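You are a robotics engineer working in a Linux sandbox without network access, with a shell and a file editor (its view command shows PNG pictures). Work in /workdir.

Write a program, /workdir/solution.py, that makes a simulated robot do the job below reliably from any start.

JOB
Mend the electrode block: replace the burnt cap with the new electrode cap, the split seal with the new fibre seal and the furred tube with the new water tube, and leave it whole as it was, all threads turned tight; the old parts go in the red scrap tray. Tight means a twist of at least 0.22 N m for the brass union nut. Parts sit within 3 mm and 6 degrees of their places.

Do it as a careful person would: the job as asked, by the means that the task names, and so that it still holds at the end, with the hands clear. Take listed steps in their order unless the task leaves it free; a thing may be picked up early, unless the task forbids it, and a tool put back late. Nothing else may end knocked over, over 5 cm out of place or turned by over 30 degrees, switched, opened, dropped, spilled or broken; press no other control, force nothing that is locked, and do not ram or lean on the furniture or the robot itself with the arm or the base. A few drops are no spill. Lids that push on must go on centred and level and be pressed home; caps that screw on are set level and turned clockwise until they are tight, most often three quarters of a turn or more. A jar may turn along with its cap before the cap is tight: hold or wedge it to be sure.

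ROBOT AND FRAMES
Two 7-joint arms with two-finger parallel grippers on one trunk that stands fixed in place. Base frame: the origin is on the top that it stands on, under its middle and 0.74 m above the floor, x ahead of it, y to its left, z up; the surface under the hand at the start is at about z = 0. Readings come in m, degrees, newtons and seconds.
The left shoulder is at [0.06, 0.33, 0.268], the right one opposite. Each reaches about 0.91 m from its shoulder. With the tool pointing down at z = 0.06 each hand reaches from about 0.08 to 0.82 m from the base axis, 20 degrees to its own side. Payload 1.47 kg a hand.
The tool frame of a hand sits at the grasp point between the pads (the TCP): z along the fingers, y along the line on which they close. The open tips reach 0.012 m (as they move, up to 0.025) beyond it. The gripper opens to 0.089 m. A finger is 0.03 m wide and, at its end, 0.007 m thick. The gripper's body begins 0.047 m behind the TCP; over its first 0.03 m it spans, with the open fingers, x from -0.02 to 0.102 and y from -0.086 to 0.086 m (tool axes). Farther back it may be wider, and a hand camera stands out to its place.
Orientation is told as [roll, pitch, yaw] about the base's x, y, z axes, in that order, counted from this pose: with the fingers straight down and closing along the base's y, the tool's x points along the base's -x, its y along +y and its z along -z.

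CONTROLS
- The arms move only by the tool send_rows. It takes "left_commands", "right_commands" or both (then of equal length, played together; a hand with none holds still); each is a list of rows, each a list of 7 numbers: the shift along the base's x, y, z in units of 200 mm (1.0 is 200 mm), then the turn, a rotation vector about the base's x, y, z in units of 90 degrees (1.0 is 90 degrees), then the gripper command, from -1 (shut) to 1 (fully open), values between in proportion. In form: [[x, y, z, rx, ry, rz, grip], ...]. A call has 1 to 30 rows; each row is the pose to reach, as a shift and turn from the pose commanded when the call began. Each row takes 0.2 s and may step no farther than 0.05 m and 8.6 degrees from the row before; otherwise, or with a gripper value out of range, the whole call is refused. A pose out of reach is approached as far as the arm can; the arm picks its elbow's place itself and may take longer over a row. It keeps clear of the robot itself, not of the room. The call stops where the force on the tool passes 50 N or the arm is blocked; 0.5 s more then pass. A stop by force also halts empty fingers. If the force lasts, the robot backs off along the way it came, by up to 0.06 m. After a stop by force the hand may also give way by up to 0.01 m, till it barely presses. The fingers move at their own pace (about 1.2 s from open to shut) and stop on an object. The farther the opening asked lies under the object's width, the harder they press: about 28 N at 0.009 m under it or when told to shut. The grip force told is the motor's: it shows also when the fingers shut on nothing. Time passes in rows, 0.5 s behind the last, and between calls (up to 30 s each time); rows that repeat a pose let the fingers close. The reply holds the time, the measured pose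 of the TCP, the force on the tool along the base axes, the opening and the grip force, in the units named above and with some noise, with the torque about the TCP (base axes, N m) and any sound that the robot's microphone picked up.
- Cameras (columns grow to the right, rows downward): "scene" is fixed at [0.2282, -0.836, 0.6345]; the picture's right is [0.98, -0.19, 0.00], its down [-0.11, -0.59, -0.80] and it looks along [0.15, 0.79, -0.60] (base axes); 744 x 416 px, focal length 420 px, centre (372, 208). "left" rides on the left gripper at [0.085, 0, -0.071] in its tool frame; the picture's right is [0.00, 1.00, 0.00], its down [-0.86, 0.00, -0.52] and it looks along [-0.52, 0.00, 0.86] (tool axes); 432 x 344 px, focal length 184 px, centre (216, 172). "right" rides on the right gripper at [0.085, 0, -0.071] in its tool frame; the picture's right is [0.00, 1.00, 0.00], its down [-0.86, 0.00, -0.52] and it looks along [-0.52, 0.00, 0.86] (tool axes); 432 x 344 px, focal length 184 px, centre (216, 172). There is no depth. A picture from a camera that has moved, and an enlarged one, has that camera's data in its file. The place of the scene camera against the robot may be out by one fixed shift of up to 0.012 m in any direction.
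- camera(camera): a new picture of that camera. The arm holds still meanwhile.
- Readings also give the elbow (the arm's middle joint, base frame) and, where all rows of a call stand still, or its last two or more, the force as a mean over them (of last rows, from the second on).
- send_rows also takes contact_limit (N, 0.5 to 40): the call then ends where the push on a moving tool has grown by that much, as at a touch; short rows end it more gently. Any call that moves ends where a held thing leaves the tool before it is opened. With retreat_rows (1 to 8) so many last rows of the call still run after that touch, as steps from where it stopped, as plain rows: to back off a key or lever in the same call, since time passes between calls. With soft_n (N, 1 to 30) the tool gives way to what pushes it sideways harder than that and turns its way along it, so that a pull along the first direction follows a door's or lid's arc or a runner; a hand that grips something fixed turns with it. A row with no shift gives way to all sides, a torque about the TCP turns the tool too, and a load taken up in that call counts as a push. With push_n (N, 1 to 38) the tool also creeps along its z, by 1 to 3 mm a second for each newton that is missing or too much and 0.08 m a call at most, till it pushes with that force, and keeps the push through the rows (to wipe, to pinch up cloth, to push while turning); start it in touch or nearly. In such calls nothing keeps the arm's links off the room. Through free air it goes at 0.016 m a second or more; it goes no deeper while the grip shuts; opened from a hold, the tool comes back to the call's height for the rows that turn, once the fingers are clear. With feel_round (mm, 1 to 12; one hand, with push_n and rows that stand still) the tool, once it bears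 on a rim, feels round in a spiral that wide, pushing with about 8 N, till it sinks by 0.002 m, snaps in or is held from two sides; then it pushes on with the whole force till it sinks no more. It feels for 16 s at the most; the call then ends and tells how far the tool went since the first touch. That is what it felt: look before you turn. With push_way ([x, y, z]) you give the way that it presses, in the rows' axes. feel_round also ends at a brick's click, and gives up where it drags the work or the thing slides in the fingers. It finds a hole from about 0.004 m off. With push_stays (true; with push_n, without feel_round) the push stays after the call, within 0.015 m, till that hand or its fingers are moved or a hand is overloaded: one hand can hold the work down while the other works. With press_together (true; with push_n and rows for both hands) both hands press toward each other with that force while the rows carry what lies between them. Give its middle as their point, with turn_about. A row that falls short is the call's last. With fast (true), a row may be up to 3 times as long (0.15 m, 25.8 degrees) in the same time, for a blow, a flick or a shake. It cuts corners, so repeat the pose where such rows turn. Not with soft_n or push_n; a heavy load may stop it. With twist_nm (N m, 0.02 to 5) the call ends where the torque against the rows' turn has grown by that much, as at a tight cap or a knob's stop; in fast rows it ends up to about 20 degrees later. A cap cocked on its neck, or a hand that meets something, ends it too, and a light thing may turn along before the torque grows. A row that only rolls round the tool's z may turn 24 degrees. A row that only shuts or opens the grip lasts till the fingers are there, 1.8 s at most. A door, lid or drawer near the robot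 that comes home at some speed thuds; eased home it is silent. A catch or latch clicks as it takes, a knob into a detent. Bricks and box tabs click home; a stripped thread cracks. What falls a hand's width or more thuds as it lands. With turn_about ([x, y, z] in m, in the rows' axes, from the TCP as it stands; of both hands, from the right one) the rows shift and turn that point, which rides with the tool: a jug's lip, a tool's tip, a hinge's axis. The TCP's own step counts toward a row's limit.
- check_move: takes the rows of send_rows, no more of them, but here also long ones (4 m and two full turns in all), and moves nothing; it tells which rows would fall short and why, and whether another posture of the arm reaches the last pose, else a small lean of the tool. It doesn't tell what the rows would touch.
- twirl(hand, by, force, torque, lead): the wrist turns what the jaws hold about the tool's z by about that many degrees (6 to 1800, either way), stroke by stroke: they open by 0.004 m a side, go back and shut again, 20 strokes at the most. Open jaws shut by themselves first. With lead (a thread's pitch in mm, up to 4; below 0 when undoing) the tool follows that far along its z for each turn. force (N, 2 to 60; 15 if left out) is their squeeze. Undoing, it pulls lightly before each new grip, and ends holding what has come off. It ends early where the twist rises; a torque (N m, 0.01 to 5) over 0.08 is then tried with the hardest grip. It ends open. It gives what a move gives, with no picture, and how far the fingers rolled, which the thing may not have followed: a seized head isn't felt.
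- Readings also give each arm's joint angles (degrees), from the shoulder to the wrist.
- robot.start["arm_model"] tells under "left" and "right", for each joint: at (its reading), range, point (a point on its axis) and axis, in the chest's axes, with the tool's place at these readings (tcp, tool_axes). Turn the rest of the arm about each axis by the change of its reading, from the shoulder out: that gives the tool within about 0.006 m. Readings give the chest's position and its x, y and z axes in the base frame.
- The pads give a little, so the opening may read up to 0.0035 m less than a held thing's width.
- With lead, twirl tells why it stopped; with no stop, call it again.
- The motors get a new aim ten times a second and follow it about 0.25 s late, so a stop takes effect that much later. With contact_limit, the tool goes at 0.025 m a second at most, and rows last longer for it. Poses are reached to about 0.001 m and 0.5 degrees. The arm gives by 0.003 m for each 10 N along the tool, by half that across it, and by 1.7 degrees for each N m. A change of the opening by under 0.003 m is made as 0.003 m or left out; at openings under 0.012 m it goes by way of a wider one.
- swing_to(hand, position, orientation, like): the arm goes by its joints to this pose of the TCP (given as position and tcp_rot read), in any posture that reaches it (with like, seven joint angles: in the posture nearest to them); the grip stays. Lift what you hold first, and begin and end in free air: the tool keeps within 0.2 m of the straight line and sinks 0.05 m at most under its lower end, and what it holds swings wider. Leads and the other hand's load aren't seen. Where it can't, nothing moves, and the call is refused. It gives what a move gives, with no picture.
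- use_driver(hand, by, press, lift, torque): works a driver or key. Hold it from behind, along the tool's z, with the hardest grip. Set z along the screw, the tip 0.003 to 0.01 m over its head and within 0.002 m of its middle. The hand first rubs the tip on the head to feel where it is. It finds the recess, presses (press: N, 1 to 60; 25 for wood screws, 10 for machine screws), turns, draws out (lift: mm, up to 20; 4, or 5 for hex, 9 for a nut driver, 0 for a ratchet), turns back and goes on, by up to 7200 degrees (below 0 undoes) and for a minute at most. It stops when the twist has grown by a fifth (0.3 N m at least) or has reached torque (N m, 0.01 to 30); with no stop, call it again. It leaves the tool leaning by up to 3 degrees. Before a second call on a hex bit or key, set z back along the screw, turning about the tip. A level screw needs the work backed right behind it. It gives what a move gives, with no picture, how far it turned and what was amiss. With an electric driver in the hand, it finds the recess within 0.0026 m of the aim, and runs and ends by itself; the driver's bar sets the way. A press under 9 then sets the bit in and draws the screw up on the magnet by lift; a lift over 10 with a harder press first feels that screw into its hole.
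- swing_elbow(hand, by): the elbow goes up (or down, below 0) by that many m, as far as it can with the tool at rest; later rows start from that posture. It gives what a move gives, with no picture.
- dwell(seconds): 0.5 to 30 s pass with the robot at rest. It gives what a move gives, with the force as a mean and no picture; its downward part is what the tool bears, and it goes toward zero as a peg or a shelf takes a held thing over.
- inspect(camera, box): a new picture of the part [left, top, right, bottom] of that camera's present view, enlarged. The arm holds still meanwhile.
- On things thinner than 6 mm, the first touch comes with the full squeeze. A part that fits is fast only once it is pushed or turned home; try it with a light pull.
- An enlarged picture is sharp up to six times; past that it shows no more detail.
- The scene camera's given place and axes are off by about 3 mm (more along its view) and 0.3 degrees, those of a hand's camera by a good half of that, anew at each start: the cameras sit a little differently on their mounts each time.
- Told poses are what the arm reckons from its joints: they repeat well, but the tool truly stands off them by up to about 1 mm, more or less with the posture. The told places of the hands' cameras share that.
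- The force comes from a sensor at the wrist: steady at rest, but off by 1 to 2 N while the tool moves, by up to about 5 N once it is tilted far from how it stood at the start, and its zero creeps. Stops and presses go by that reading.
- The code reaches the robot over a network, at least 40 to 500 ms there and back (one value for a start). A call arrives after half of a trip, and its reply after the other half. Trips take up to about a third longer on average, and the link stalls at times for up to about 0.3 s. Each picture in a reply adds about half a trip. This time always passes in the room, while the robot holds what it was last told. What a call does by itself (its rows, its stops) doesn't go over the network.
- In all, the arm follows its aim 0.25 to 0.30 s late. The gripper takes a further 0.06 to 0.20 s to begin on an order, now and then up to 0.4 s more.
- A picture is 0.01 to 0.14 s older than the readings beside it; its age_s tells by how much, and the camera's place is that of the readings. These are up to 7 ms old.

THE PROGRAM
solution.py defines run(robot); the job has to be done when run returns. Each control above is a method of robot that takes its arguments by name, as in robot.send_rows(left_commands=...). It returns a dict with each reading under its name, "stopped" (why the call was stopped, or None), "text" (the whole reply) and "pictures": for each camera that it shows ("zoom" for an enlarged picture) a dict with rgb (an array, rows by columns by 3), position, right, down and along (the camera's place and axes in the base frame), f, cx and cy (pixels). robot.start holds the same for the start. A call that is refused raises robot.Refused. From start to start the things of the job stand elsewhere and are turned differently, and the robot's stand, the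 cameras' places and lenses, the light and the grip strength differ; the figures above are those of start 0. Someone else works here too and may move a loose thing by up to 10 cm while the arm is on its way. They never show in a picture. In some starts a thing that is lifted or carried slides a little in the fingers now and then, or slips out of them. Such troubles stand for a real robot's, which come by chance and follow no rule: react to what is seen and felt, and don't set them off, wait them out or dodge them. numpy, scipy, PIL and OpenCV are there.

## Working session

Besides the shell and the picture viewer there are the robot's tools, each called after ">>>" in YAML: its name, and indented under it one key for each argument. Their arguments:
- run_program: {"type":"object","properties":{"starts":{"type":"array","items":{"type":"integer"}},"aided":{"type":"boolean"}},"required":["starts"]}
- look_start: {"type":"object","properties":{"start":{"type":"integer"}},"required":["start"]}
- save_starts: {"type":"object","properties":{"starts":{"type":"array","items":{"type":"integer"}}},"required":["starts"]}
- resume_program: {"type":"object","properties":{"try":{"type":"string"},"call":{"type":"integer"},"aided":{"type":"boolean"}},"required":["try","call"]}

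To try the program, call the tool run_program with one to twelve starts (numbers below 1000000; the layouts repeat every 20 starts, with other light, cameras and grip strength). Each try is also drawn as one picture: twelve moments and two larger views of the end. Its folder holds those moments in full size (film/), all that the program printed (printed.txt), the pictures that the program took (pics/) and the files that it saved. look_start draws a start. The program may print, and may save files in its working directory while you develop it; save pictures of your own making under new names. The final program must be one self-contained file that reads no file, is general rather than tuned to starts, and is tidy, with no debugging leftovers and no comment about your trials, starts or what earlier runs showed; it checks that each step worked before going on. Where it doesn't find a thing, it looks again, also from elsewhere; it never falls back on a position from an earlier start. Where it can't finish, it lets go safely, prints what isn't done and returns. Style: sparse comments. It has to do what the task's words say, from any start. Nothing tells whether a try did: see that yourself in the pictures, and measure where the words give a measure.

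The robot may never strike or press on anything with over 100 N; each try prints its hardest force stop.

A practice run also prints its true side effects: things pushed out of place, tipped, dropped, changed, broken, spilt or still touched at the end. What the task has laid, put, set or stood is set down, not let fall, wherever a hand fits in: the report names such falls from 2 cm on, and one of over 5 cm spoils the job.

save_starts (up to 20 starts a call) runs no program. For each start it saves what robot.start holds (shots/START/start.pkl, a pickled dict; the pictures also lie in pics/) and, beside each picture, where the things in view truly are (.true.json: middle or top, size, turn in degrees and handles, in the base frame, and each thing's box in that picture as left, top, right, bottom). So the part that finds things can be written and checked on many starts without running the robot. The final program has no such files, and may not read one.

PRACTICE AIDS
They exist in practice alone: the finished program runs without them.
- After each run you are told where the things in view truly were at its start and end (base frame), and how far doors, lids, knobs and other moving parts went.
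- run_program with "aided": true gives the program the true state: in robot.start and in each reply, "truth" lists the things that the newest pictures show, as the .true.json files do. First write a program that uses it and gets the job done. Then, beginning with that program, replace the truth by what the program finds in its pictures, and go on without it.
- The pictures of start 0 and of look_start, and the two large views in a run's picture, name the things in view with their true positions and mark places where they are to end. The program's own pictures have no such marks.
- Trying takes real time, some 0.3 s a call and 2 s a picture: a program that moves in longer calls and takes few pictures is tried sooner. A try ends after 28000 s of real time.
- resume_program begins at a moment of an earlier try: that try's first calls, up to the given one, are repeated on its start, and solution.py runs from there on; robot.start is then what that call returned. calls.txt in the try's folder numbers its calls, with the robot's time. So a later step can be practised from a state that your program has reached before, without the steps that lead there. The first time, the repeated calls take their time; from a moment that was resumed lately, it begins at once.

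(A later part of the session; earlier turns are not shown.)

```bash
cd /workdir && cat src/p1_arm.py
```

```text
"""Mends the electrode block: a new cap on socket 1, a new seal in 2 and a new tube in 3."""
from collections import namedtuple
from contextlib import suppress
from copy import copy
from itertools import chain, combinations, product, repeat

import cv2
import numpy as np
from scipy import ndimage
from scipy.spatial.transform import Rotation

UP = np.array([0.0, 0.0, 1.0])
DOWN = np.diag([-1.0, 1.0, -1.0])
STILL = np.zeros(3), np.zeros(3)
FULL_OPENING = 0.0888
CAMERA_CORNER = np.array([0.102, 0.0, -0.047])
NEAR, FAR = 0.225, 0.675

Blob = namedtuple("Blob", "middle length width heading")
Fit = namedtuple("Fit", "origin axis quality")


class Trouble(Exception):
    """A step did not work."""


class Unreachable(Trouble):
    """The arm cannot get to a pose."""


class Slipped(Trouble):
    """The fingers have lost their hold on the part."""


def unit(v):
    return v / np.linalg.norm(v, axis=-1, keepdims=True)


def wrap(degrees):
    return (degrees + 180) % 360 - 180


def heading(degrees):
    return np.array([np.cos(np.radians(degrees)), np.sin(np.radians(degrees)), 0.0])


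def bearing(v):
    return np.degrees(np.arctan2(v[1], v[0]))


def at_height(p, z):
    return np.array([p[0], p[1], z])


def apart(a, b):
    return np.linalg.norm(np.asarray(a)[..., :2] - np.asarray(b)[..., :2], axis=-1)


def turned(vector):
    return Rotation.from_rotvec(vector).as_matrix()


def aligning(a, b):
    """The least turn that takes one direction into another."""
    normal = np.cross(a, b)
    return turned(normal * np.arctan2(np.linalg.norm(normal), a @ b) / max(np.linalg.norm(normal), 1e-9))


def attitude(yaw, pitch=0.0, roll=0.0):
    return Rotation.from_euler("xyz", [roll, pitch, yaw], degrees=True).as_matrix() @ DOWN


def angles(R):
    """Yaw, pitch and roll of a tool attitude."""
    return Rotation.from_matrix(R @ DOWN.T).as_euler("xyz", degrees=True)[::-1]


def tip_reach(opening):
    """How far the fingertips stand beyond the TCP."""
    return np.interp(opening, [0, 0.008, 0.02, 0.03, 0.038, 0.046, 0.06, 0.075, FULL_OPENING],
                     [0.0244, 0.0252, 0.0254, 0.0252, 0.0244, 0.0235, 0.021, 0.0174, 0.0127])


class Arm:
    def __init__(self, robot, side):
        self.robot, self.side = robot, side
        self.sign = 1 if side == "left" else -1
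        self.model = {k: np.array(v, float) for k, v in robot.start["arm_model"][side].items()}
        self.chest = np.array(robot.start["chest position"])
        self.shoulder = self.model["point"][0] + self.chest
        self.opening = FULL_OPENING
        self.held, self.grasp = None, None
        self.mount, self.sounds = np.zeros(6), []
        self.read(robot.start)
        self.first_view = View(robot.start["pictures"][side], self)

    def read(self, reply):
        def value(name):
            return np.array(reply[f"{self.side}_{name}"], float)
        self.p, self.R = value("position"), attitude(*value("tcp_rot")[::-1])
        self.force, self.torque = value("wrist_force"), value("wrist_torque")
        self.width, self.squeeze = float(value("gripper_width")), float(value("grip_force"))
        self.joints, self.elbow = value("joint angles"), value("elbow")
        self.stop = reply["stopped"] or ""
        self.sounds += [line for line in reply["text"].splitlines() if line.startswith("heard")]

    def call(self, control, **arguments):
        try:
            self.read(getattr(self.robot, control)(**arguments))
        except self.robot.Refused as refusal:
            raise Unreachable(f"the {self.side} arm refused a move ({refusal})") from None
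        if self.held and ("left the tool" in self.stop or not self.grips(self.held)):
            part, self.held = self.held, None
            raise Slipped(f"the {part.name} slipped")

    def grips(self, part):
        return self.squeeze > 2 and -0.005 < self.width - part.width < 0.002

    def azimuth(self, p):
        return bearing(p - self.shoulder)

    def radius(self, p):
        return apart(p, self.shoulder)

    def reaches(self, p):
        """Whether the hand gets there without meeting the other arm's base."""
        return (self.radius(p) < FAR + 0.06) & (apart(p, self.shoulder * [1, -1, 1]) > 0.27)

    def wrist(self, p, yaw):
        """The last joint's angle for this yaw, with the elbow up; its range ends at 175 degrees."""
        return wrap(180 + self.sign * (yaw - self.azimuth(p)))

    def wound(self):
        """The present wrist angle, which can pass 180 degrees when the elbow gives way."""
        return self.joints[6] + wrap(self.wrist(self.p, angles(self.R)[0]) - self.joints[6])

    def yaw(self, p, wrist):
        return self.azimuth(p) + self.sign * (wrist - 180)

    def straighten(self, within=0.1):
        """Raises an elbow that has wandered to one side, where it would meet the trunk."""
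        if abs((self.elbow - self.shoulder) @ heading(self.azimuth(self.p) + 90)) > within:
            self.call("swing_elbow", hand=self.side, by=0.2)

    def forward(self, joints):
        R, shift, axes, points = np.eye(3), np.zeros(3), [], []
        for axis, point, angle in zip(self.model["axis"], self.model["point"], np.radians(joints - self.model["at"])):
            axes.append(R @ axis)
            points.append(R @ point + shift)
            step = turned(unit(axis) * angle)
            shift, R = shift + R @ (point - step @ point), R @ step
        p = R @ self.model["tcp"] + shift
        jacobian = np.vstack([np.cross(axes, p - np.array(points)).T, np.transpose(axes)])
        return p + self.chest, R @ self.model["tool_axes"].T, jacobian, points + self.chest

    def posture(self, p, R):
        """Joint angles with the elbow up, or None where these do not reach the pose."""
        joints = np.array([-self.sign * self.azimuth(p), 0, 0, 120, 0, 60, self.wrist(p, angles(R)[0])])
        free = [0, 1, 3, 4, 5, 6]
        for _ in range(60):
            here, axes, J, _ = self.forward(joints)
            error = np.r_[p - here, Rotation.from_matrix(R @ axes.T).as_rotvec()]
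            if np.linalg.norm(error) < 2e-4:
                joints[6] = wrap(joints[6])
                low, high = self.model["range"].T
                return joints if np.all((joints > low + 1) & (joints < high - 1)) else None
            J = J[:, free]
            joints[free] += np.clip(np.degrees(J.T @ np.linalg.solve(J @ J.T + 1e-4 * np.eye(6), error)), -15, 15)
        return None

    def limbs(self, p, R):
        """Balls round the wrist and the forearm, or None where the pose strains the arm."""
        joints = self.posture(p, R)
        if joints is None or abs(joints[4]) > 90 or joints[5] < 30 or abs(joints[6]) > 165:
            return None
        elbow, wrist = self.forward(joints)[3][3:5]
        if apart(wrist, self.shoulder * [[1, 1, 1], [1, -1, 1]]).min() < 0.16:
            return None
        return [np.r_[wrist + (elbow - wrist) * t, 0.065] for t in (0, 0.2, 0.4)]

    def swing(self, p, R):
        """Goes by the joints to a pose high over the bench, in stages if it is far round, and ends with the elbow up."""
        if self.p[2] < 0.2:
            self.move(at_height(self.aloft(self.p), 0.22))
        poses = self.arc((self.p, self.R), (p, R))
        stages = int(abs(self.azimuth(p) - self.azimuth(self.p)) / 100) + 1
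        for stage in range(1, stages + 1):
            p, R = poses[len(poses) * stage // stages - 1]
            like = self.posture(p, R)
            options = {} if like is None else {"like": like.tolist()}
            self.call("swing_to", hand=self.side, position=p.tolist(), orientation=angles(R)[::-1].tolist(), **options)

    def send(self, steps, **options):
        """Plays (shift in m, turn in degrees) steps, each counted from the present pose."""
        grip = float(np.clip(2 * self.opening / FULL_OPENING - 1, -1, 1))
        rows = [[*map(float, np.divide(shift, 0.2)), *map(float, np.divide(turn, 90)), grip] for shift, turn in steps]
        self.call("send_rows", **{f"{self.side}_commands": rows}, **options)
        return bool(self.stop)

    def follow(self, poses, **options):
        """Runs through the poses and tells whether something stopped the arm."""
        for first in range(0, len(poses), 30):
            steps = [(p - self.p, Rotation.from_matrix(R @ self.R.T).as_rotvec(degrees=True))
                     for p, R in poses[first:first + 30]]
            if self.send(steps, **options):
                return True
        return False

    def line(self, start, end, step):
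        (p0, R0), (p1, R1) = start, end
        turn = Rotation.from_matrix(R1 @ R0.T).as_rotvec()
        count = int(max(1, np.ceil(np.linalg.norm(p1 - p0) / step), np.ceil(np.degrees(np.linalg.norm(turn)) / 8)))
        return [(p0 + (p1 - p0) * t, turned(turn * t) @ R0) for t in np.arange(1, count + 1) / count]

    def move(self, p, R=None, step=0.03, **options):
        return self.follow(self.line((self.p, self.R), (p, self.R if R is None else R), step), **options)

    def arc(self, start, end):
        """Poses round the shoulder that keep the last joint within its range."""
        def polar(p, R):
            yaw, pitch, roll = angles(R)
            return np.array([self.azimuth(p), self.radius(p), p[2], self.wrist(p, yaw), pitch, roll])

        def pose(v):
            p = at_height(self.shoulder + v[1] * heading(v[0]), v[2])
            return p, attitude(self.yaw(p, v[3]), v[4], v[5])
        a, b = polar(*start), polar(*end)
        a[3] = self.wound() + wrap(a[3] - self.wound())
        d = b - a
        length = np.linalg.norm([np.radians(d[0]) * max(a[1], b[1]), d[1], d[2]])
        turn = np.linalg.norm([d[0] + self.sign * d[3], d[4], d[5]])
        count = int(max(1, np.ceil(length / 0.04), np.ceil(turn / 8)))
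        return [pose(a + d * t) for t in np.arange(1, count + 1) / count]

    def lean(self, p):
        """The tilt that lets the tool reach a point close to its own base or far from it."""
        degrees = np.interp(self.radius(p), [0.09, NEAR, FAR, 0.82], [30, 0, 0, -30])
        return turned(heading(self.azimuth(p) + 90) * np.radians(degrees))

    def aloft(self, p):
        """The point over p from which the hand and its load pass above everything."""
        hang = max(self.rest()[0][2] if self.held else 0.0, -self.R[2] @ CAMERA_CORNER, 0.026)
        radius = np.clip(self.radius(p), NEAR - 0.025, FAR + 0.01)
        return at_height(self.shoulder + radius * heading(self.azimuth(p)), max(p[2], 0.152 + hang))

    def rest(self):
        """In the tool's frame: the point under the held part as it is to be set down, and the way that is then up.

        Where the camera would meet the table first, the part is left tilted a little and rights itself.
        """
        (origin, axis), shape = self.grasp, self.held.shape
        up = axis if axis[2] < -0.5 else -axis if axis[2] > 0.9 else unit(axis * axis[2] - UP)
        while True:
            foot = origin + axis * shape.high / 2 - up * shape.depth(aligning(up, UP) @ axis)
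            if (CAMERA_CORNER - foot) @ up > 0.006:
                return foot, up
            up = unit(up - 0.03 * UP)

    def travel(self, p, R):
        """Goes to the pose over the top of everything."""
        here, rise, over = (self.p, self.R), (self.aloft(self.p), self.R), (self.aloft(p), R)
        if apart(p, self.p) < 0.02 and self.askew(R) < 17:
            stopped = self.move(p, R, 0.025)
        elif self.joints[5] < 0 or not self.held and self.p[2] > 0.25 and abs(self.azimuth(p) - self.azimuth(self.p)) > 45:
            stopped = self.swing_down(p, R)
        else:
            self.straighten()
            stopped = self.follow(self.line(here, rise, 0.025) + self.arc(rise, over) + self.line(over, (p, R), 0.03))
        if not stopped and not self.at(p, R):
            log('NOTE', 'short', self.p * 1000, p * 1000, self.joints)  # dev
            stopped = self.swing_down(p, R)
        if stopped or not self.at(p, R):
            raise Unreachable(f"the {self.side} arm did not get to {np.round(p, 3)}")
        self.straighten()

    def swing_down(self, p, R):
        over = self.aloft(p)
        self.swing(over + UP * max(0.23 - over[2], 0.04 if self.held else 0), R)
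        return self.follow(self.line((self.p, self.R), (over, R), 0.03) + self.line((over, R), (p, R), 0.03))

    def at(self, p, R):
        return np.linalg.norm(self.p - p) < 0.006 and self.askew(R) < 3

    def askew(self, R):
        return np.degrees(Rotation.from_matrix(R @ self.R.T).magnitude())

    def settle(self, target, R, point=(0, 0, 0), within=0.0005):
        """Brings a point of the tool exactly to the target."""
        for _ in range(4):
            aim = R if self.askew(R) > 0.7 else self.R
            if aim is self.R and np.abs(target - self.p - aim @ point).max() < within:
                return
            self.move(target - aim @ point, aim)

    def feel(self, shift, limit=3.0, step=0.003):
        """Moves until something is touched and tells whether it was."""
        return self.move(self.p + shift, step=step, contact_limit=limit)

    def press(self, force, rows=8, **options):
        self.send([STILL] * rows, push_n=force, push_way=[0, 0, -1], **options)

    def roll(self, degrees, rise=0.0, opening=None, **options):
        """Turns the tool about its own axis, counter-clockwise seen from above, once the jaws are set."""
        count, back = int(abs(degrees) / 23) + 1, -self.R[:, 2]
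        steps = [(back * rise * t, back * degrees * t) for t in np.arange(1, count + 1) / count]
        if opening is not None:
            self.opening, steps = opening, [STILL] + steps
        return self.send(steps, **options)

    def roll_to(self, wrist, **options):
        return self.roll(self.sign * (wrist - self.wound()), **options)

    def jaws(self, opening):
        self.opening = opening
        self.send([STILL])

    def look(self, point=None, radius=0.03):
        """A wide picture, or an enlarged one of what lies within the radius of a point."""
        if point is None:
            return View(self.robot.camera(camera=self.side)["pictures"][self.side], self, self.first_view.white)
        view = self.first_view
        p, R, _ = view.hand
        point = p + R @ self.R.T @ (point - self.p)
        size = np.array(view.rgb.shape[1::-1])
        half = size * np.clip(view.f * radius / ((point - view.eye) @ view.axes[2]) / size[1], 1 / 12, 1 / 2)
        middle = np.clip(view.project(point), half, size - half)
        box = np.round(np.r_[middle - half, middle + half]).astype(int).tolist()
        return View(self.robot.inspect(camera=self.side, box=box)["pictures"]["zoom"], self, view.white)
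```

```bash
cd /workdir && cat src/p4_work.py
```

```text
# Azimuth (outward) and distance from the shoulder, wrist angle and pitch.
LOOKOUTS = [(20, 0.30, 135, 15), (-45, 0.55, 0, 0), (-35, 0.34, -135, 10), (-55, 0.46, -135, 8), (-10, 0.44, 0, 0),
            (-65, 0.30, 0, 0), (-10, 0.30, 0, 0), (45, 0.30, 0, 0)]
TIP_OVER = 45


class Worker:
    """Finding, taking and placing things, with one arm at a time."""

    def __init__(self, robot):
        self.arms = self.left, self.right = Arm(robot, "left"), Arm(robot, "right")
        self.arm, self.bench, self.views = self.right, None, {}

    def swing(self, azimuth, radius, wrist, pitch=0.0, z=0.36):
        arm = self.arm
        p = at_height(arm.shoulder + radius * heading(arm.sign * azimuth), z)
        arm.swing(p, attitude(arm.yaw(p, wrist), pitch))

    def park(self):
        self.swing(65, 0.38, -120, z=0.33)

    def use(self, arm, spot=None):
        """Goes on with that arm, or with the other one if it alone reaches the spot."""
        if spot is not None and not arm.reaches(spot):
            arm = next((other for other in self.arms if other.reaches(spot)), arm)
        if arm is not self.arm:
            self.park()
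        self.arm = arm
        return arm

    def view_from(self, arm, lookout):
        self.use(arm)
        self.swing(*lookout)
        if not arm.held and arm.opening < FULL_OPENING:
            arm.jaws(FULL_OPENING)
        view = arm.look()
        view.earlier = self.views.get((arm, lookout))
        return view

    def look_round(self, arms):
        for lookouts in (LOOKOUTS[:3], LOOKOUTS[3:]):
            for arm, lookout in product(arms, lookouts):
                with suppress(Unreachable):
                    yield self.view_from(arm, lookout)

    def seek(self, find, name, views, arms):
        """The first find in these views, or else in new ones from all round."""
        for view in chain(list(views), self.look_round(arms)):
            for found in find(view):
                return found
        raise Trouble(f"the {name} was not found")

    def overlook(self, point):
        arm = self.arm
        reach = arm.radius(point)
        reach, wrist = (max(reach + 0.05, 0.23), 0) if reach < 0.3 else (min(reach - 0.05, 0.62), -135)
        p = at_height(arm.shoulder + reach * heading(arm.azimuth(point)), 0.22)
        arm.travel(p, attitude(arm.yaw(p, wrist)))
        return arm.look()

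    def survey(self):
        """Finds the block, the board and the tray. The pictures are kept, to show later what has changed."""
        for key in product(self.arms, LOOKOUTS[:3]):
            with suppress(Unreachable):
                self.views[key] = self.view_from(*key)
        views = list(self.views.values())[::-1]
        sockets = self.seek(find_sockets, "electrode block", views, self.arms)
        holes, small_holes = self.seek(find_board, "parts board", views, self.arms)
        self.bench = Bench(sockets, holes, small_holes, self.seek(find_tray, "scrap tray", views, self.arms[::-1]))
        log('bench', sockets[0] * 1000, holes[0] * 1000, small_holes[0] * 1000, self.bench.tray.middle * 1000)  # dev

    def both_sides(self, p, point, radius):
        """Two enlarged views of a point from opposite sides, in which errors of height cancel."""
        arm = self.arm
        wrist = np.copysign(90, arm.wound())
        arm.travel(p, attitude(arm.yaw(p, wrist)))
        view = arm.look(point, radius)
        arm.roll(-2 * arm.sign * wrist)
        return [view, arm.look(point, radius)]

    def calibrate(self, index):
        """Learns how the hand's camera sits by viewing one electrode from two sides and two heights."""
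        arm, socket = self.arm, self.bench.sockets[index]
        arm.opening = 0.06
        sightings = []
        for z in (0.24, 0.165):
            for view in self.both_sides(at_height(socket, z), socket + UP * 0.09, 0.05):
                axes = view.hand[1].T
                ways = [freedoms(np.diag([0.01, 0.01, 0.0003])), freedoms(-0.002 * axes, -0.004 * axes, view.eye)]
                sightings.append(Sighting(ELECTRODE, view, socket, UP, np.vstack(ways)))
        start = np.mean([search(s, 0.014, 2) for s in sightings], axis=0)
        amounts, quality = refine(sightings, start, (0.0012, 0.0012, 0.0008, *BLURS))
        log('calibrate', arm.side, socket * 1000 + amounts[:3] * [10, 10, .3], amounts[3:6] * 2, amounts[6:] * 0.23, round(quality, 2))  # dev
        if quality < 0.35:
            raise Trouble("the electrodes could not be measured")
        arm.mount = arm.mount + amounts[3:] * np.repeat([0.002, 0.004], 3)
        self.bench.sockets += amounts[:3] * [0.01, 0.01, 0]

    def measure_socket(self, index):
        socket = self.bench.sockets[index]
        self.arm.opening = 0.054
        fit = locate(ELECTRODE, self.both_sides(at_height(socket, 0.165), socket + UP * 0.087, 0.053), socket, UP, lift=0.001)
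        if fit.quality < 0.3:
            raise Trouble("an electrode could not be measured")
        socket[:] = fit.origin

    def crowding(self, p, R, opening):
        """How tight a pose is; with a leaning tool the wrist, the forearm and any strain count too."""
        limbs = self.arm.limbs(p, R) if R[2, 2] > -0.94 else []
        return self.bench.crowding(p, R, opening, limbs or []) + 5 * (limbs is None)

    def stance(self, point, foot, up, wish=lambda R: 0.0):
        """The attitude with most room in which the tool's point foot is at the point, and its way up points up."""
        arm = self.arm
        opening = arm.held.width + 0.012 if arm.held else arm.opening

        def cost(wrist):
            R = arm.lean(point) @ attitude(arm.yaw(point, wrist)) @ aligning(up, -UP)
            if not arm.held:
                R = aligning(R[:, 1], unit(R[:, 1] * [1, 1, 0])) @ R
            strain = abs(wrist + 120) / 1000 + max(abs(wrist) - 135, 0) / 50
            return self.crowding(point - R @ foot, R, opening) + wish(R) + strain, wrist, R
        widest = 160 if arm.held or NEAR - 0.02 < arm.radius(point) < FAR + 0.01 else 30
        return min(map(cost, range(-widest, widest + 1, 5)))[2]

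    def hover(self, tips, R):
        arm, p = self.arm, tips - R[:, 2] * 0.085
        if R[2, 2] > -0.8 > arm.R[2, 2]:
            arm.travel(arm.aloft(p), attitude(angles(R)[0]))
        arm.travel(p, R)

    def picture(self, shape, origin, axis, margin):
        return self.arm.look(origin + axis * (shape.low + shape.high) / 2, shape.radius + 0.35 * (shape.high - shape.low) + margin)

    def sidelong(self, point, yaw, within):
        """Whether there is room to come at the point with the tool leaning far over."""
        R = attitude(yaw, TIP_OVER)
        p = at_height(point, max(point[2], 0.012))
        return all(self.crowding(p - back * R[:, 2], R, 0.054) < within for back in (0.02, 0.085))

    def clearing(self, taker):
        """A new spot and an attitude in which to set the held part down, such that the taker can go on with it."""
        arm = self.arm
        foot, up = arm.rest()
        spots = sorted(self.bench.free_spots({arm, taker})[::3], key=lambda spot: abs(apart(spot, arm.p) - 0.08))
        for (now, later), spot, wrist in product([(0.02, 0.02), (0.3, 0.3), (0.3, np.inf)], spots, range(-135, 136, 15)):
            R = attitude(arm.yaw(spot, wrist)) @ aligning(up, -UP)
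            axis = R @ arm.grasp[1]
            yaw = bearing(axis) if axis[2] > -0.8 else arm.yaw(spot, wrist)
            if self.crowding(spot - R @ foot, R, 0.05) < now and (
                    axis[2] > 0.8 or taker is not arm or all(self.sidelong(spot, yaw + off, later) for off in (0, -12, 12))):
                return spot, R
        raise Trouble("there is no room to stand a part up")

    def attack(self, part):
        """The attitude in which to take the part as it lies: leaning far over where it can be stood up from there."""
        arm, bench, axis = self.arm, self.bench, part.axis
        arm.opening = part.width + 0.016
        if axis[2] < 0.8 and not part.worn and not part.cramped:
            yaws = bearing(axis) + np.arange(0, 360, 15 if axis[2] < -0.8 else 180 if part.kind.reversible else 360)
            for yaw in sorted(yaws, key=lambda yaw: abs(abs(arm.wrist(part.origin, yaw)) - 100)):
                if self.sidelong(part.middle(), yaw, 0.5):
                    return attitude(yaw, TIP_OVER)
        across = bench.inward if part.kind is SEAL and abs(part.origin[2] - BAR_TOP) < 0.003 else axis
        return self.stance(part.hold(), UP * tip_reach(part.width), -UP, lambda R: 30 * (R[:, 1] @ across) ** 2)

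    def confirm(self, part, origin, axis=UP):
        """Looks closely for the part in about this pose; gives the attitude in which to grip it, or None."""
        floor = min(self.bench.level(origin), origin[2] + 0.033) if axis[2] > 0.99 else -1.0
        guess = copy(part)
        for _ in range(2):
            guess.origin, guess.axis = origin, axis
            R = self.attack(guess)
            self.hover(guess.hold(), R)
            view = self.picture(part.shape, origin, axis, 0.012)
            fit = locate(part.shape, [view], origin, axis, floor - 0.001)
            body = part.shape.body(fit.origin, fit.axis)
            log('   colour', part.name, round(view.share(part.colour, body[body[:, 2] > floor]), 2))  # dev
            if fit.quality < 0.35 or view.share(part.colour, body[body[:, 2] > floor]) < 0.4:
                return None
            if apart(fit.origin, origin) < 0.005:
                part.origin, part.axis = fit.origin, fit.axis
                return R
            origin, axis = fit.origin, fit.axis

    def leads(self, part):
        """Where the part may be: where it was last, then wherever something like it shows in ever more pictures."""
        views, tried = list(self.views.values()), []
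        last = part.middle() if part.origin is not None else next(iter(part.places), None)
        if last is not None:
            views, tried = [], [at_height(last, self.bench.level(last) + part.shape.radius)]
            yield tried[0]
            with suppress(Unreachable):
                views.append(self.overlook(last))
        for view in chain(views, self.look_round(sorted(self.arms, key=lambda arm: arm is not self.arm))):
            for spot in sorted(self.bench.patches(view, part), key=lambda p: p[0] if last is None else apart(p, last)):
                if all(apart(spot, other) > 0.025 for other in tried):
                    tried.append(spot)
                    yield spot

    def examine(self, part, spot):
        """Looks for the part near the spot, however it lies; gives the attitude in which to grip it, or None."""
        self.arm.opening = 0.06
        fit = self.bench.recognise(part, self.both_sides(self.arm.aloft(spot), spot, 0.045 + part.shape.high / 2), spot)
        return fit and self.confirm(part, fit.origin, fit.axis)

    def find(self, part, arm):
        """Tries the places where the part should stand, then those where it may lie; gives the attitude to grip it in."""
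        for check, spot in chain(product([self.confirm], part.places), zip(repeat(self.examine), self.leads(part))):
            self.use(arm, spot)
            with suppress(Unreachable):
                R = check(part, spot)
                if R is not None:
                    return R
        raise Trouble(f"the {part.name} was not found")

    def fetch(self, part, arm):
        """Takes the part up, wherever it is by now; a good one that has fallen over is first stood up again."""
        self.bench.loose.discard(part)
        for _ in range(8):
            if not self.arm.held:
                self.grip(part, self.find(part, arm))
            if self.arm is arm and (part.worn or not part.fallen):
                return
            spot, way = self.clearing(arm)
            self.lower(spot, lambda R: 100 * np.sum((R - way) ** 2))
            self.let_go(spot)
        raise Trouble(f"the {part.name} could not be stood up")

    def grip(self, part, R):
        arm, reach = self.arm, tip_reach(part.width)
        tips = self.bench.foothold(part, R, arm.opening)
        p = tips - R[:, 2] * reach
        part.cramped = R[2, 2] > -0.8
        blocked = arm.move(p + UP * (part.top() - tips[2] + 0.008 + 0.015 * abs(R[2, 0])), R)
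        if blocked or arm.move(p, R, step=0.005, contact_limit=6) and arm.p[2] - p[2] > 0.003:
            raise Trouble(f"the fingers met something at the {part.name}")
        arm.settle(at_height(p, arm.p[2]) if arm.stop else p, R, within=0.0006)
        arm.jaws(part.kind.squeeze)
        log('grip', part.name, arm.width, arm.squeeze, part.axis, angles(R))  # dev
        if not arm.grips(part):
            arm.jaws(part.width + 0.016)
            raise Trouble(f"the {part.name} was not between the fingers")
        axis = unit(arm.R.T @ part.axis * [1, 0, 1])
        origin = arm.R.T @ (part.hold() - arm.p) * [1, 0, 1] - axis * (part.axis @ (part.hold() - part.origin))
        if part.kind.reversible and axis[2] > 0:
            origin, axis = origin + axis * part.shape.high, -axis
        arm.held, arm.grasp, part.fallen, part.cramped = part, (origin, axis), part.axis[2] < 0.8, False
        part.places = [] if part.fallen else [part.origin]
        arm.move(arm.p + UP * 0.02, step=0.005)

    def regard(self):
        """Measures how the held part sits in the fingers; it may have slid down or swung."""
        arm, part = self.arm, self.arm.held
        origin, axis = arm.p + arm.R @ arm.grasp[0], arm.R @ arm.grasp[1]
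        view = self.picture(part.shape, origin - UP * 0.004, axis, 0.01)
        x, y, z = arm.R.T
        guesses = [(0, 0.0005), (0.004, 0.0005), (0.008, 0.0005), (0.012, 0.0005), (0, 0.004), (0.006, 0.004)]
        guesses += [(slid, 0.0005) for slid in np.arange(0.016, part.shape.high - part.kind.grip, 0.004)]
        fits = []
        for slid, loose in guesses:
            if slid > 0.012 and max(fit.quality for fit in fits) > 0.45:
                break
            ways = freedoms([0.003 * UP, loose * x, 0.0005 * y], [0.05 * y, 0.01 * x], arm.p + 0.016 * z)
            sighting = Sighting(part.shape, view, origin - UP * slid, axis, ways[[0, 3, 1, 2, 4]])
            amounts, quality = refine([sighting], search(sighting, 0.003, 2 if loose < 0.001 else 3))
            fits.append(Fit(*sighting.pose(amounts), quality - 0.05 * (slid > 0) - 0.08 * (loose > 0.001)))
        fit = max(fits, key=lambda fit: fit.quality)
        log('regard', part.name, 'was', arm.grasp[0] * 1000, np.degrees(arm.grasp[1][:2]), 'seen', arm.R.T @ (fit.origin - arm.p) * 1000, np.degrees(arm.R.T @ fit.axis)[:2], 'q', np.array([f.quality for f in fits]))  # dev
        if np.linalg.norm(fit.origin - origin) > 0.0025 or fit.quality < 0.45: log('NOTE', 'slid', part.name, arm.R.T @ (fit.origin - origin) * 1000, np.degrees(arm.R.T @ fit.axis)[:2], round(fit.quality, 2))  # dev
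        if fit.quality > 0.35:
            arm.grasp = arm.R.T @ (fit.origin - arm.p), arm.R.T @ fit.axis

    def underside(self):
        return self.arm.p + self.arm.R @ self.arm.rest()[0]

    def carry(self, point, height, wish=lambda R: 0.0):
        """Brings the held part to that height over the point, ready to be set down."""
        foot, up = self.arm.rest()
        R = self.stance(point, foot, up, wish)
        self.arm.travel(point + UP * height - R @ foot, R)

    def let_go(self, place):
        arm, part = self.arm, self.arm.held
        arm.held = None
        part.follow(arm)
        part.places = [place] if part.axis[2] > 0.9 else []
        arm.jaws(part.width + 0.012)

    def insert(self, seat, entry, slack=0.003):
        """Lowers the held part into its seat; where it catches, it is eased in, then felt in, then looked at anew."""
        arm, part = self.arm, self.arm.held
        part.places.append(seat)
        aids = [] if part.kind is SEAL else [dict(force=6, rows=2, feel_round=4)]
        if part.kind not in (SEAL, TUBE):
            aids.insert(0, dict(force=8, soft_n=1))
        for _ in range(3):
            self.carry(seat, entry + 0.014)
            self.regard()
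            R = aligning(arm.R @ arm.grasp[1], UP) @ arm.R
            arm.settle(seat + UP * entry, R, arm.grasp[0])
            arm.feel(-UP * (entry + 0.004), 2.5)
            for aid in [None] + aids:
                if aid:
                    arm.press(**aid)
                log('insert', part.name, aid, (self.underside() - seat) * 1000)  # dev
                if self.underside()[2] - seat[2] < slack:
                    return self.let_go(seat)
            arm.move(arm.p + UP * (seat[2] + entry + 0.005 - self.underside()[2]), step=0.005)
        raise Trouble(f"the {part.name} did not go in")

    def lower(self, spot, wish=lambda R: 0.0):
        """Brings the held part down until it rests."""
        arm = self.arm
        self.carry(spot, 0.022, wish)
        touched = arm.feel(-UP * 0.022, 2.5, step=0.004) or arm.feel(-UP * 0.012, 2.5, step=0.002)
        if abs(self.underside()[2] - spot[2]) > 0.0025: log('NOTE', 'lowered', arm.held.name, touched, (self.underside() - spot) * 1000)  # dev
        log('lower', arm.held.name, touched, (self.underside() - spot) * 1000)  # dev
        if not touched and self.underside()[2] > spot[2]:
            raise Trouble(f"the {arm.held.name} could not be set down")

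    def set_aside(self):
        part, spot = self.arm.held, min(self.bench.free_spots([self.arm]), key=lambda spot: apart(spot, self.arm.p))
        self.lower(spot)
        self.let_go(spot)
        self.bench.loose.add(part)

    def persist(self, step, tries=3):
        for left in reversed(range(tries)):
            try:
                return step()
            except Trouble as trouble:
                if not left:
                    raise
                print(f"Trying again: {trouble}.")

    def catch(self, part):
        """After a slip the fingers shut again. They keep a part that they caught in the air, and open otherwise."""
        arm = self.arm
        part.follow(arm)
        arm.call("dwell", seconds=1.5)
        log('SLIP', part.name, part.origin * 1000, arm.width, arm.squeeze)  # dev
        arm.look()  # dev
        if arm.grips(part) and all(apart(place, part.origin) > 0.005 for place in part.places):
            arm.held = part
            return self.regard()
        part.places = [place for place in part.places if apart(place, part.origin) < 0.03]
        arm.jaws(part.width + 0.012)

    def transfer(self, part, arm, deliver):
        """Takes the part and delivers it; one that is lost on the way is found again."""
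        def attempt():
            try:
                self.fetch(part, arm)
                deliver()
            except Slipped:
                self.catch(part)
                raise
        self.persist(attempt, 6)
```

```bash
cd /workdir && cat src/p3_find.py src/p2_shapes.py
```

```text
class Colour(namedtuple("Colour", "hue spread saturation value")):
    """A range of colours, with the table taken as white."""

    def __call__(self, hsv):
        hue, saturation, value = np.moveaxis(hsv, -1, 0)
        return ((np.abs(wrap(hue - self.hue)) <= self.spread) & (self.saturation[0] <= saturation)
                & (saturation <= self.saturation[1]) & (self.value[0] <= value) & (value <= self.value[1]))


COPPER = Colour(20, 8, (0.36, 1), (0.45, 9))
BRASS = Colour(39, 8, (0.55, 1), (0.35, 9))
RED = Colour(0, 9, (0.5, 1), (0.4, 9))
SHADED_RED = RED._replace(value=(0.12, 9))
BLUE = Colour(220, 15, (0.3, 1), (0.25, 9))
BURNT = Colour(15, 25, (0.12, 0.6), (0.05, 0.6))
BROWN = Colour(15, 11, (0.24, 0.62), (0.22, 0.78))
OLIVE = Colour(40, 13, (0.28, 0.68), (0.15, 0.78))
STEEL = Colour(0, 180, (0, 0.22), (0.3, 9))

SOCKET_PITCH, HOLE_PITCH = 0.07, 0.06
BOARD_TOP, BAR_TOP, HOLE_FLOOR, TRAY_RIM, TRAY_FLOOR = 0.018, 0.026, 0.006, 0.036, 0.004
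TRAY_SIZE = 0.162, 0.122


def rows_of_four(points, pitch, slack):
    """Evenly spaced rows among the points, each from left to right."""
    for a, b in combinations(sorted(points, key=lambda p: -p[1]), 2):
        if abs(apart(a, b) - 3 * pitch) < 1.5 * slack:
            row = np.array([min(points, key=lambda p: apart(p, a + (b - a) * t)) for t in np.arange(4) / 3])
            even = row.mean(axis=0) + np.outer(np.arange(4) - 1.5, unit(b - a)) * pitch
            if np.abs(row - even).max() < slack:
                yield even


def find_sockets(view):
    nuts = [b.middle for b in view.blobs(BRASS(view.hsv), 0.069) if 0.026 < b.length < 0.07 and b.width > 0.012]
    for row in rows_of_four(nuts, SOCKET_PITCH, 0.01):
        if np.sum(COPPER(view.sample(view.hsv, view.project(row + UP * 0.03)[None]))) >= 3:
            yield row * [1, 1, 0]


def shade(view):
    """The brightness of each pixel against that of its surroundings."""
    grey = view.tones[..., 0]
    return grey / (cv2.medianBlur(grey.astype(np.uint8), 31) + 1.0)


def find_board(view):
    """The parts board's row of big holes, and its small holes with the least empty one first."""
    shades = shade(view)
    holes = [b.middle for b in view.blobs((shades < 0.66) & (view.hsv[..., 1] < 0.35), BOARD_TOP)
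             if 0.015 < b.width and b.length < 0.028]
    darkest = ndimage.minimum_filter(shades, 3)
    for row in rows_of_four(holes, HOLE_PITCH, 0.004):
        inward = np.cross(UP, row[1] - row[0])
        sides = [(view.sample(darkest, view.project(small)[None])[0], small) for small in (row + inward, row - inward)]
        dark, small = min(sides, key=lambda side: np.sort(side[0])[1])
        if np.sort(dark)[1] < 0.8 and view.shows(small).all():
            yield row, small[np.argsort(-dark)]


def find_tray(view):
    red = cv2.morphologyEx(RED(view.hsv).astype(np.uint8), cv2.MORPH_CLOSE, np.ones((3, 3)))
    for blob in view.blobs(red, TRAY_RIM - 0.004):
        if -0.012 < blob.length - TRAY_SIZE[0] < 0.035 and -0.012 < blob.width - TRAY_SIZE[1] < 0.035:
            yield blob


class Part:
    """Its origin is the middle of its lower end; places are where it is expected to stand."""

    def __init__(self, name, kind, colour, places=(), worn=False):
        self.name, self.kind, self.colour, self.places, self.worn = name, kind, colour, list(places), worn
        self.shape, self.width = kind.shape, kind.width
        self.origin, self.axis, self.fallen, self.cramped = None, UP, False, False

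    def middle(self):
        return self.origin + self.axis * self.shape.high / 2

    def top(self):
        return self.middle()[2] + self.shape.depth(-self.axis)

    def hold(self):
        """The point of its axis by which it is taken."""
        return self.origin + self.axis * self.kind.grip if self.axis[2] > 0.8 else self.middle()

    def follow(self, arm):
        self.origin, self.axis = arm.p + arm.R @ arm.grasp[0], arm.R @ arm.grasp[1]

    def solid(self):
        return self.middle(), bearing(self.axis), np.hypot(*self.axis[:2]) * self.shape.high / 2, 0, self.shape.radius, self.top()


class Bench:
    """What stands on the table, as rounded boxes: middle, heading, half length, half width, rounding and top."""

    def __init__(self, sockets, holes, small_holes, tray):
        self.sockets, self.holes, self.small_holes, self.tray = sockets, holes, small_holes, tray
        self.inward = unit(small_holes.mean(axis=0) - holes.mean(axis=0))
        self.loose, self.open = set(), None

    def floors(self):
        block, row, inward = self.sockets.mean(axis=0), bearing(self.sockets[0] - self.sockets[3]), bearing(self.inward)
        return [(block - 0.008 * heading(row - 90), row, 0.163, 0.054, 0, 0.012), (block, row, 0.137, 0.03, 0, 0.046),
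                (self.holes.mean(axis=0) + 0.09 * self.inward, inward, 0.125, 0.12, 0, BOARD_TOP),
                (self.tray.middle, self.tray.heading, TRAY_SIZE[0] / 2, TRAY_SIZE[1] / 2, 0, TRAY_FLOOR),
                *((hole + 0.18 * self.inward, inward, 0.018, 0.006, 0.003, BAR_TOP) for hole in self.holes),
                *((socket, 0, 0, 0, 0.015, SEAL.seat) for socket in self.sockets)]

    def walls(self):
        sides = [(self.tray.heading + 90 * k, TRAY_SIZE[k % 2] / 2, TRAY_SIZE[1 - k % 2] / 2) for k in range(4)]
        return [(self.tray.middle + heading(along) * out, along + 90, half, 0, 0.003, TRAY_RIM) for along, out, half in sides]

    def obstacles(self):
        block, row = self.sockets.mean(axis=0), bearing(self.sockets[0] - self.sockets[3])
        solids = [(block + 0.04 * heading(row - 90), row, 0.08, 0.022, 0, 0.04),
                  (np.zeros(3), 0, 0, 0, 0.03, 1.0), (np.zeros(3), 0, 0, 0, 0.06, 0.05)]
        solids += [(socket, 0, 0, 0, *size) for index, socket in enumerate(self.sockets) if index != self.open
                   for size in ((0.019, 0.076), (0.01, 0.128))]
        return solids + self.walls() + [part.solid() for part in self.loose]

    @staticmethod
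    def aside(points, solid):
        middle, along, length, width, rounding, _ = solid
        local = np.abs((points - middle) @ np.transpose([heading(along), heading(along + 90)]))
        return np.maximum(np.linalg.norm(np.maximum(local - [length, width], 0), axis=-1) - rounding, 0)

    def level(self, points, others=()):
        """The height of what a thing would rest on here."""
        return np.max([floor[5] * (self.aside(points, floor) == 0) for floor in (*self.floors(), *others)], axis=0)

    def distances(self, points):
        """From each point to each solid."""
        return np.stack([np.hypot(self.aside(points, solid), np.maximum(points[..., 2] - solid[5], 0))
                         for solid in self.floors() + self.obstacles()], axis=-1)

    def crowding(self, p, R, opening, limbs):
        """How close the hand and the limbs come to things, the table and the signs that lean at the back."""
        tip, side = tip_reach(opening), opening / 2
        balls = np.array([(x, y * s, z, r) for s in (-1, 1) for x, y, z, r in (
            (-0.01, side + 0.004, tip - 0.005, 0.005), (0.01, side + 0.004, tip - 0.005, 0.005),
            (0, side + 0.008, tip - 0.028, 0.012), (0, side + 0.016, -0.025, 0.018), (0, side + 0.02, -0.06, 0.024),
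            (0, 0.02, -0.095, 0.04), (0.08, 0.006, -0.071, 0.025), (0, 0, -0.16, 0.05), (0, 0, -0.25, 0.055))])
        middles, sizes = np.hsplit(np.vstack([np.c_[p + balls[:, :3] @ R.T, balls[:, 3]], *limbs]), [3])
        back = max(self.sockets[:, 0].max() + 0.11, p[0] + 0.035) + 0.4 * middles[:, 2] - middles[:, 0]
        room = np.c_[self.distances(middles), back, middles[:, 2] + 0.017] - sizes
        return np.sum(np.maximum(0.02 - room, 0) ** 2) / 0.02 ** 2

    def foothold(self, part, R, opening):
        """Where the fingertips go to grip the part: beside a step or a wall they move over, or else end higher."""
        aim = part.hold()
        if part.axis[2] < 0.8:
            aim = aim + R[:, 2] * ([-0.005, -0.005, 0.007] if part.shape.high > 0.04 else 0.007)
        corners = np.array([(x, y * s, 0) for x in (-0.015, 0, 0.015) for s in (-1, 1)
                            for y in (part.width / 2 + 0.003, opening / 2 + 0.007)]) @ R.T
        options = []
        for over in (0, 0.008, -0.008):
            tips = aim + unit(R[:, 0] * [1, 1, 0]) * over
            rise = max(0, *(self.level(tips + corners, self.walls()) + 0.0004 - (tips + corners)[:, 2]))
            options.append((rise + abs(over) / 3, over, tips + UP * rise))
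        return min(options)[2]

    def room(self, spots, solids):
        return np.min([self.aside(spots, solid) for solid in solids], axis=0)

    def free_spots(self, arms):
        """The spots with most room on the bare table within easy reach of the arms."""
        x, y = np.meshgrid(np.arange(0.15, self.sockets[:, 0].min() - 0.02, 0.012), np.arange(-0.3, 0.55, 0.012))
        spots = np.c_[x.ravel(), y.ravel(), 0 * x.ravel()]
        for arm in arms:
            spots = spots[arm.reaches(spots) & (np.abs(arm.radius(spots) - 0.45) < 0.21)]
        room = self.room(spots, self.floors() + self.obstacles())
        return spots[room >= min(0.055, 0.8 * room.max())]

    def tray_spot(self, arm):
        """A free spot in the tray, on its far side if the near one is hard to reach."""
        middle, along = at_height(self.tray.middle, TRAY_FLOOR), self.tray.heading
        spots = np.array([middle + heading(along) * a + heading(along + 90) * b
                          for a in np.linspace(-0.05, 0.05, 21) for b in np.linspace(-0.03, 0.03, 13)])
        reach = arm.radius(spots)
        return spots[np.argmax(20 * np.minimum(self.room(spots, self.obstacles()), 0.042) + reach + 4 * np.minimum(reach, NEAR))]

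    def patches(self, view, part):
        """Where something of the part's colour and size lies; with an earlier view to go by, something new."""
        mask = part.colour(view.hsv)
        if view.earlier:
            mask &= view.changed()
        elif part.colour is STEEL:
            mask &= np.abs(shade(view) - 1) > 0.15
        mask = cv2.morphologyEx(mask.astype(np.uint8), cv2.MORPH_CLOSE, np.ones((3, 3)))
        size, found = np.hypot(part.shape.high, 2 * part.shape.radius), []
        for blob in view.blobs(mask, 0.02):
            sight = np.outer(np.linspace(0.3, -0.02, 81), unit(view.eye - blob.middle)) + blob.middle
            blocked = (self.distances(sight).min(axis=1) == 0) | (sight[:, 2] < 0.004)
            spot = sight[max(np.argmax(blocked) - 2, 0)] if blocked.any() else sight[-1]
            if (0.3 * size < blob.length < 1.7 * size and view.shows(spot) and self.room(spot, self.obstacles()) > 0.002
                    and -0.03 < spot[0] < self.sockets[:, 0].max() + 0.24 and abs(spot[1]) < 0.8):
                found.append(spot)
        return found

    def recognise(self, part, views, spot):
        """The pose of the part, standing, lying or upside down near the spot, that best explains the views."""
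        shape, steps = part.shape, np.arange(-3, 3.1, 0.2)
        grid = np.array([(x, y, 0, 0, 0, 0) for x in steps for y in steps])
        headings = np.arange(0, 180 if part.kind.reversible else 360, 6 if shape.high > 0.04 else 15)
        axes = [UP, *([] if part.kind.reversible else [-UP]), *map(heading, headings)]

        def sightings(middle, axis):
            ways = freedoms(0.01 * np.eye(3), 0.2 * np.eye(3), middle)
            return [Sighting(shape, view, middle - axis * shape.high / 2, axis, ways) for view in views]

        def best(middle, axis, amounts):
            pair = sightings(middle, axis)
            scores = np.mean([s.likeness(amounts, part.colour) for s in pair], axis=0)
            origin, axis = pair[0].pose(amounts[np.argmax(scores)])
            return scores.max(), origin + axis * shape.high / 2, axis
        spots = spot + 0.01 * grid[:, :3]
        free = self.room(spots, self.obstacles()) > 0.003
        levels = self.level(spots)
        found = [best(at_height(spot, z + shape.depth(axis)), axis, grid[free & (levels == z)])
                 for z in set(levels[free]) for axis in axes]
        random = np.random.default_rng(0)
        for spread in (0.8, 0.4, 0.2):
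            found = [best(middle, axis, np.vstack([np.zeros(6), random.normal(0, spread, (900, 6)) * [0.4, 0.4, 0.5, 1, 1, 1]]))
                     for _, middle, axis in sorted(found, key=lambda f: -f[0])[:8]]
        fits = []
        for score, middle, axis in found:
            pair = sightings(middle, axis)
            with suppress(Trouble):
                amounts, quality = refine(pair, np.zeros(6), (0.0008, *BLURS))
                body = shape.body(*pair[0].pose(amounts))
                sunk = np.mean(body[:, 2] < self.level(body) - 0.003)
                log('  hyp', round(quality, 2), round(score, 2), round(sunk, 2))  # dev
                if quality > 0.3 and sunk < 0.15 and np.mean([view.share(part.colour, body) for view in views]) > 0.45:
                    fits.append(Fit(*pair[0].pose(amounts), (quality + score) / 2))
        fit = max(fits, key=lambda fit: fit.quality, default=None)
        log('recognise', part.name, spot * 1000, fit and (fit.origin * 1000, fit.axis, fit.quality))  # dev
        return fit._replace(axis=UP * np.sign(fit.axis[2])) if fit and abs(fit.axis[2]) > 0.99 else fit


def raised(outline, height):
    return [(c[0], c[1] + height, *c[2:]) for c in outline]


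DOME = [(2.7 + 7.05 * np.cos(a), 13 + 9 * np.sin(a), 0) for a in np.radians(np.arange(0, 91, 2))]
CAP_OUTLINE = [(7, 0), (10, 0), (10, 8.8, 0), (9.75, 9), *DOME, (0, 22), (0, 9), (7, 9, 0)]
SHANK_OUTLINE = [(6, 0), (8.6, 0, 0), (9.4, 0.8), (9.4, 18, 0), (13.2, 18, 0), (14, 18.8), (14, 21.2), (13.2, 22),
                 (10, 22), (10, 57.2), (9.2, 58, 0), (0, 58), (0, 40), (6, 40, 0)]
NUT_OUTLINE = [(16.2, 0), (19, 0), (19, 16, 0), (18.6, 22), (11.8, 22), (10.8, 20.8), (10.8, 17), (16.2, 17, 0)]
SEAL_OUTLINE = [(11.2, 0), (14.2, 0), (15, 0.8), (15, 3.2), (14.2, 4), (11.2, 4), (10.3, 3.1), (10.3, 0.9)]
TUBE_OUTLINE = [(2.5, 0), (3.6, 0, 0), (4, 0.4), (4, 51.6, 0), (3.6, 52), (2.8, 52), (2.5, 51.7, 0)]

# Grip is where the fingertips end over the underside, seat the underside's height in the block, and entry
# the height over the seat at which the part is still clear.
Kind = namedtuple("Kind", "shape width grip squeeze seat entry reversible", defaults=[False])
CAP = Kind(Shape([CAP_OUTLINE]), 0.02, 0.002, 0.0, 0.106, 0.012)
SHANK = Kind(Shape([SHANK_OUTLINE, raised(CAP_OUTLINE, 58)]), 0.02, 0.0346, 0.0, 0.048, 0.037)
NUT = Kind(Shape([NUT_OUTLINE]), 0.038, 0.01, 0.0, 0.054, 0.07)
SEAL = Kind(Shape([SEAL_OUTLINE]), 0.03, -0.001, 0.025, 0.062, 0.023, True)
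TUBE = Kind(Shape([TUBE_OUTLINE]), 0.008, 0.038, 0.0, 0.03, 0.038, True)
THREAD_LENGTH, THREAD_PITCH = 0.0065, 0.002

HOLE = Shape([[(11, 0, 0), (10.25, 0), (10.25, -1, 0)]], screens=[[(10.25, 0), (10.25, -1), (14, -1), (14, 0)]])
ELECTRODE = Shape([raised(NUT_OUTLINE, 54), raised(SHANK_OUTLINE, 48), raised(CAP_OUTLINE, 106)],
                  screens=[[(0, 46), (15, 46), (15, 66), (0, 66)]])
```

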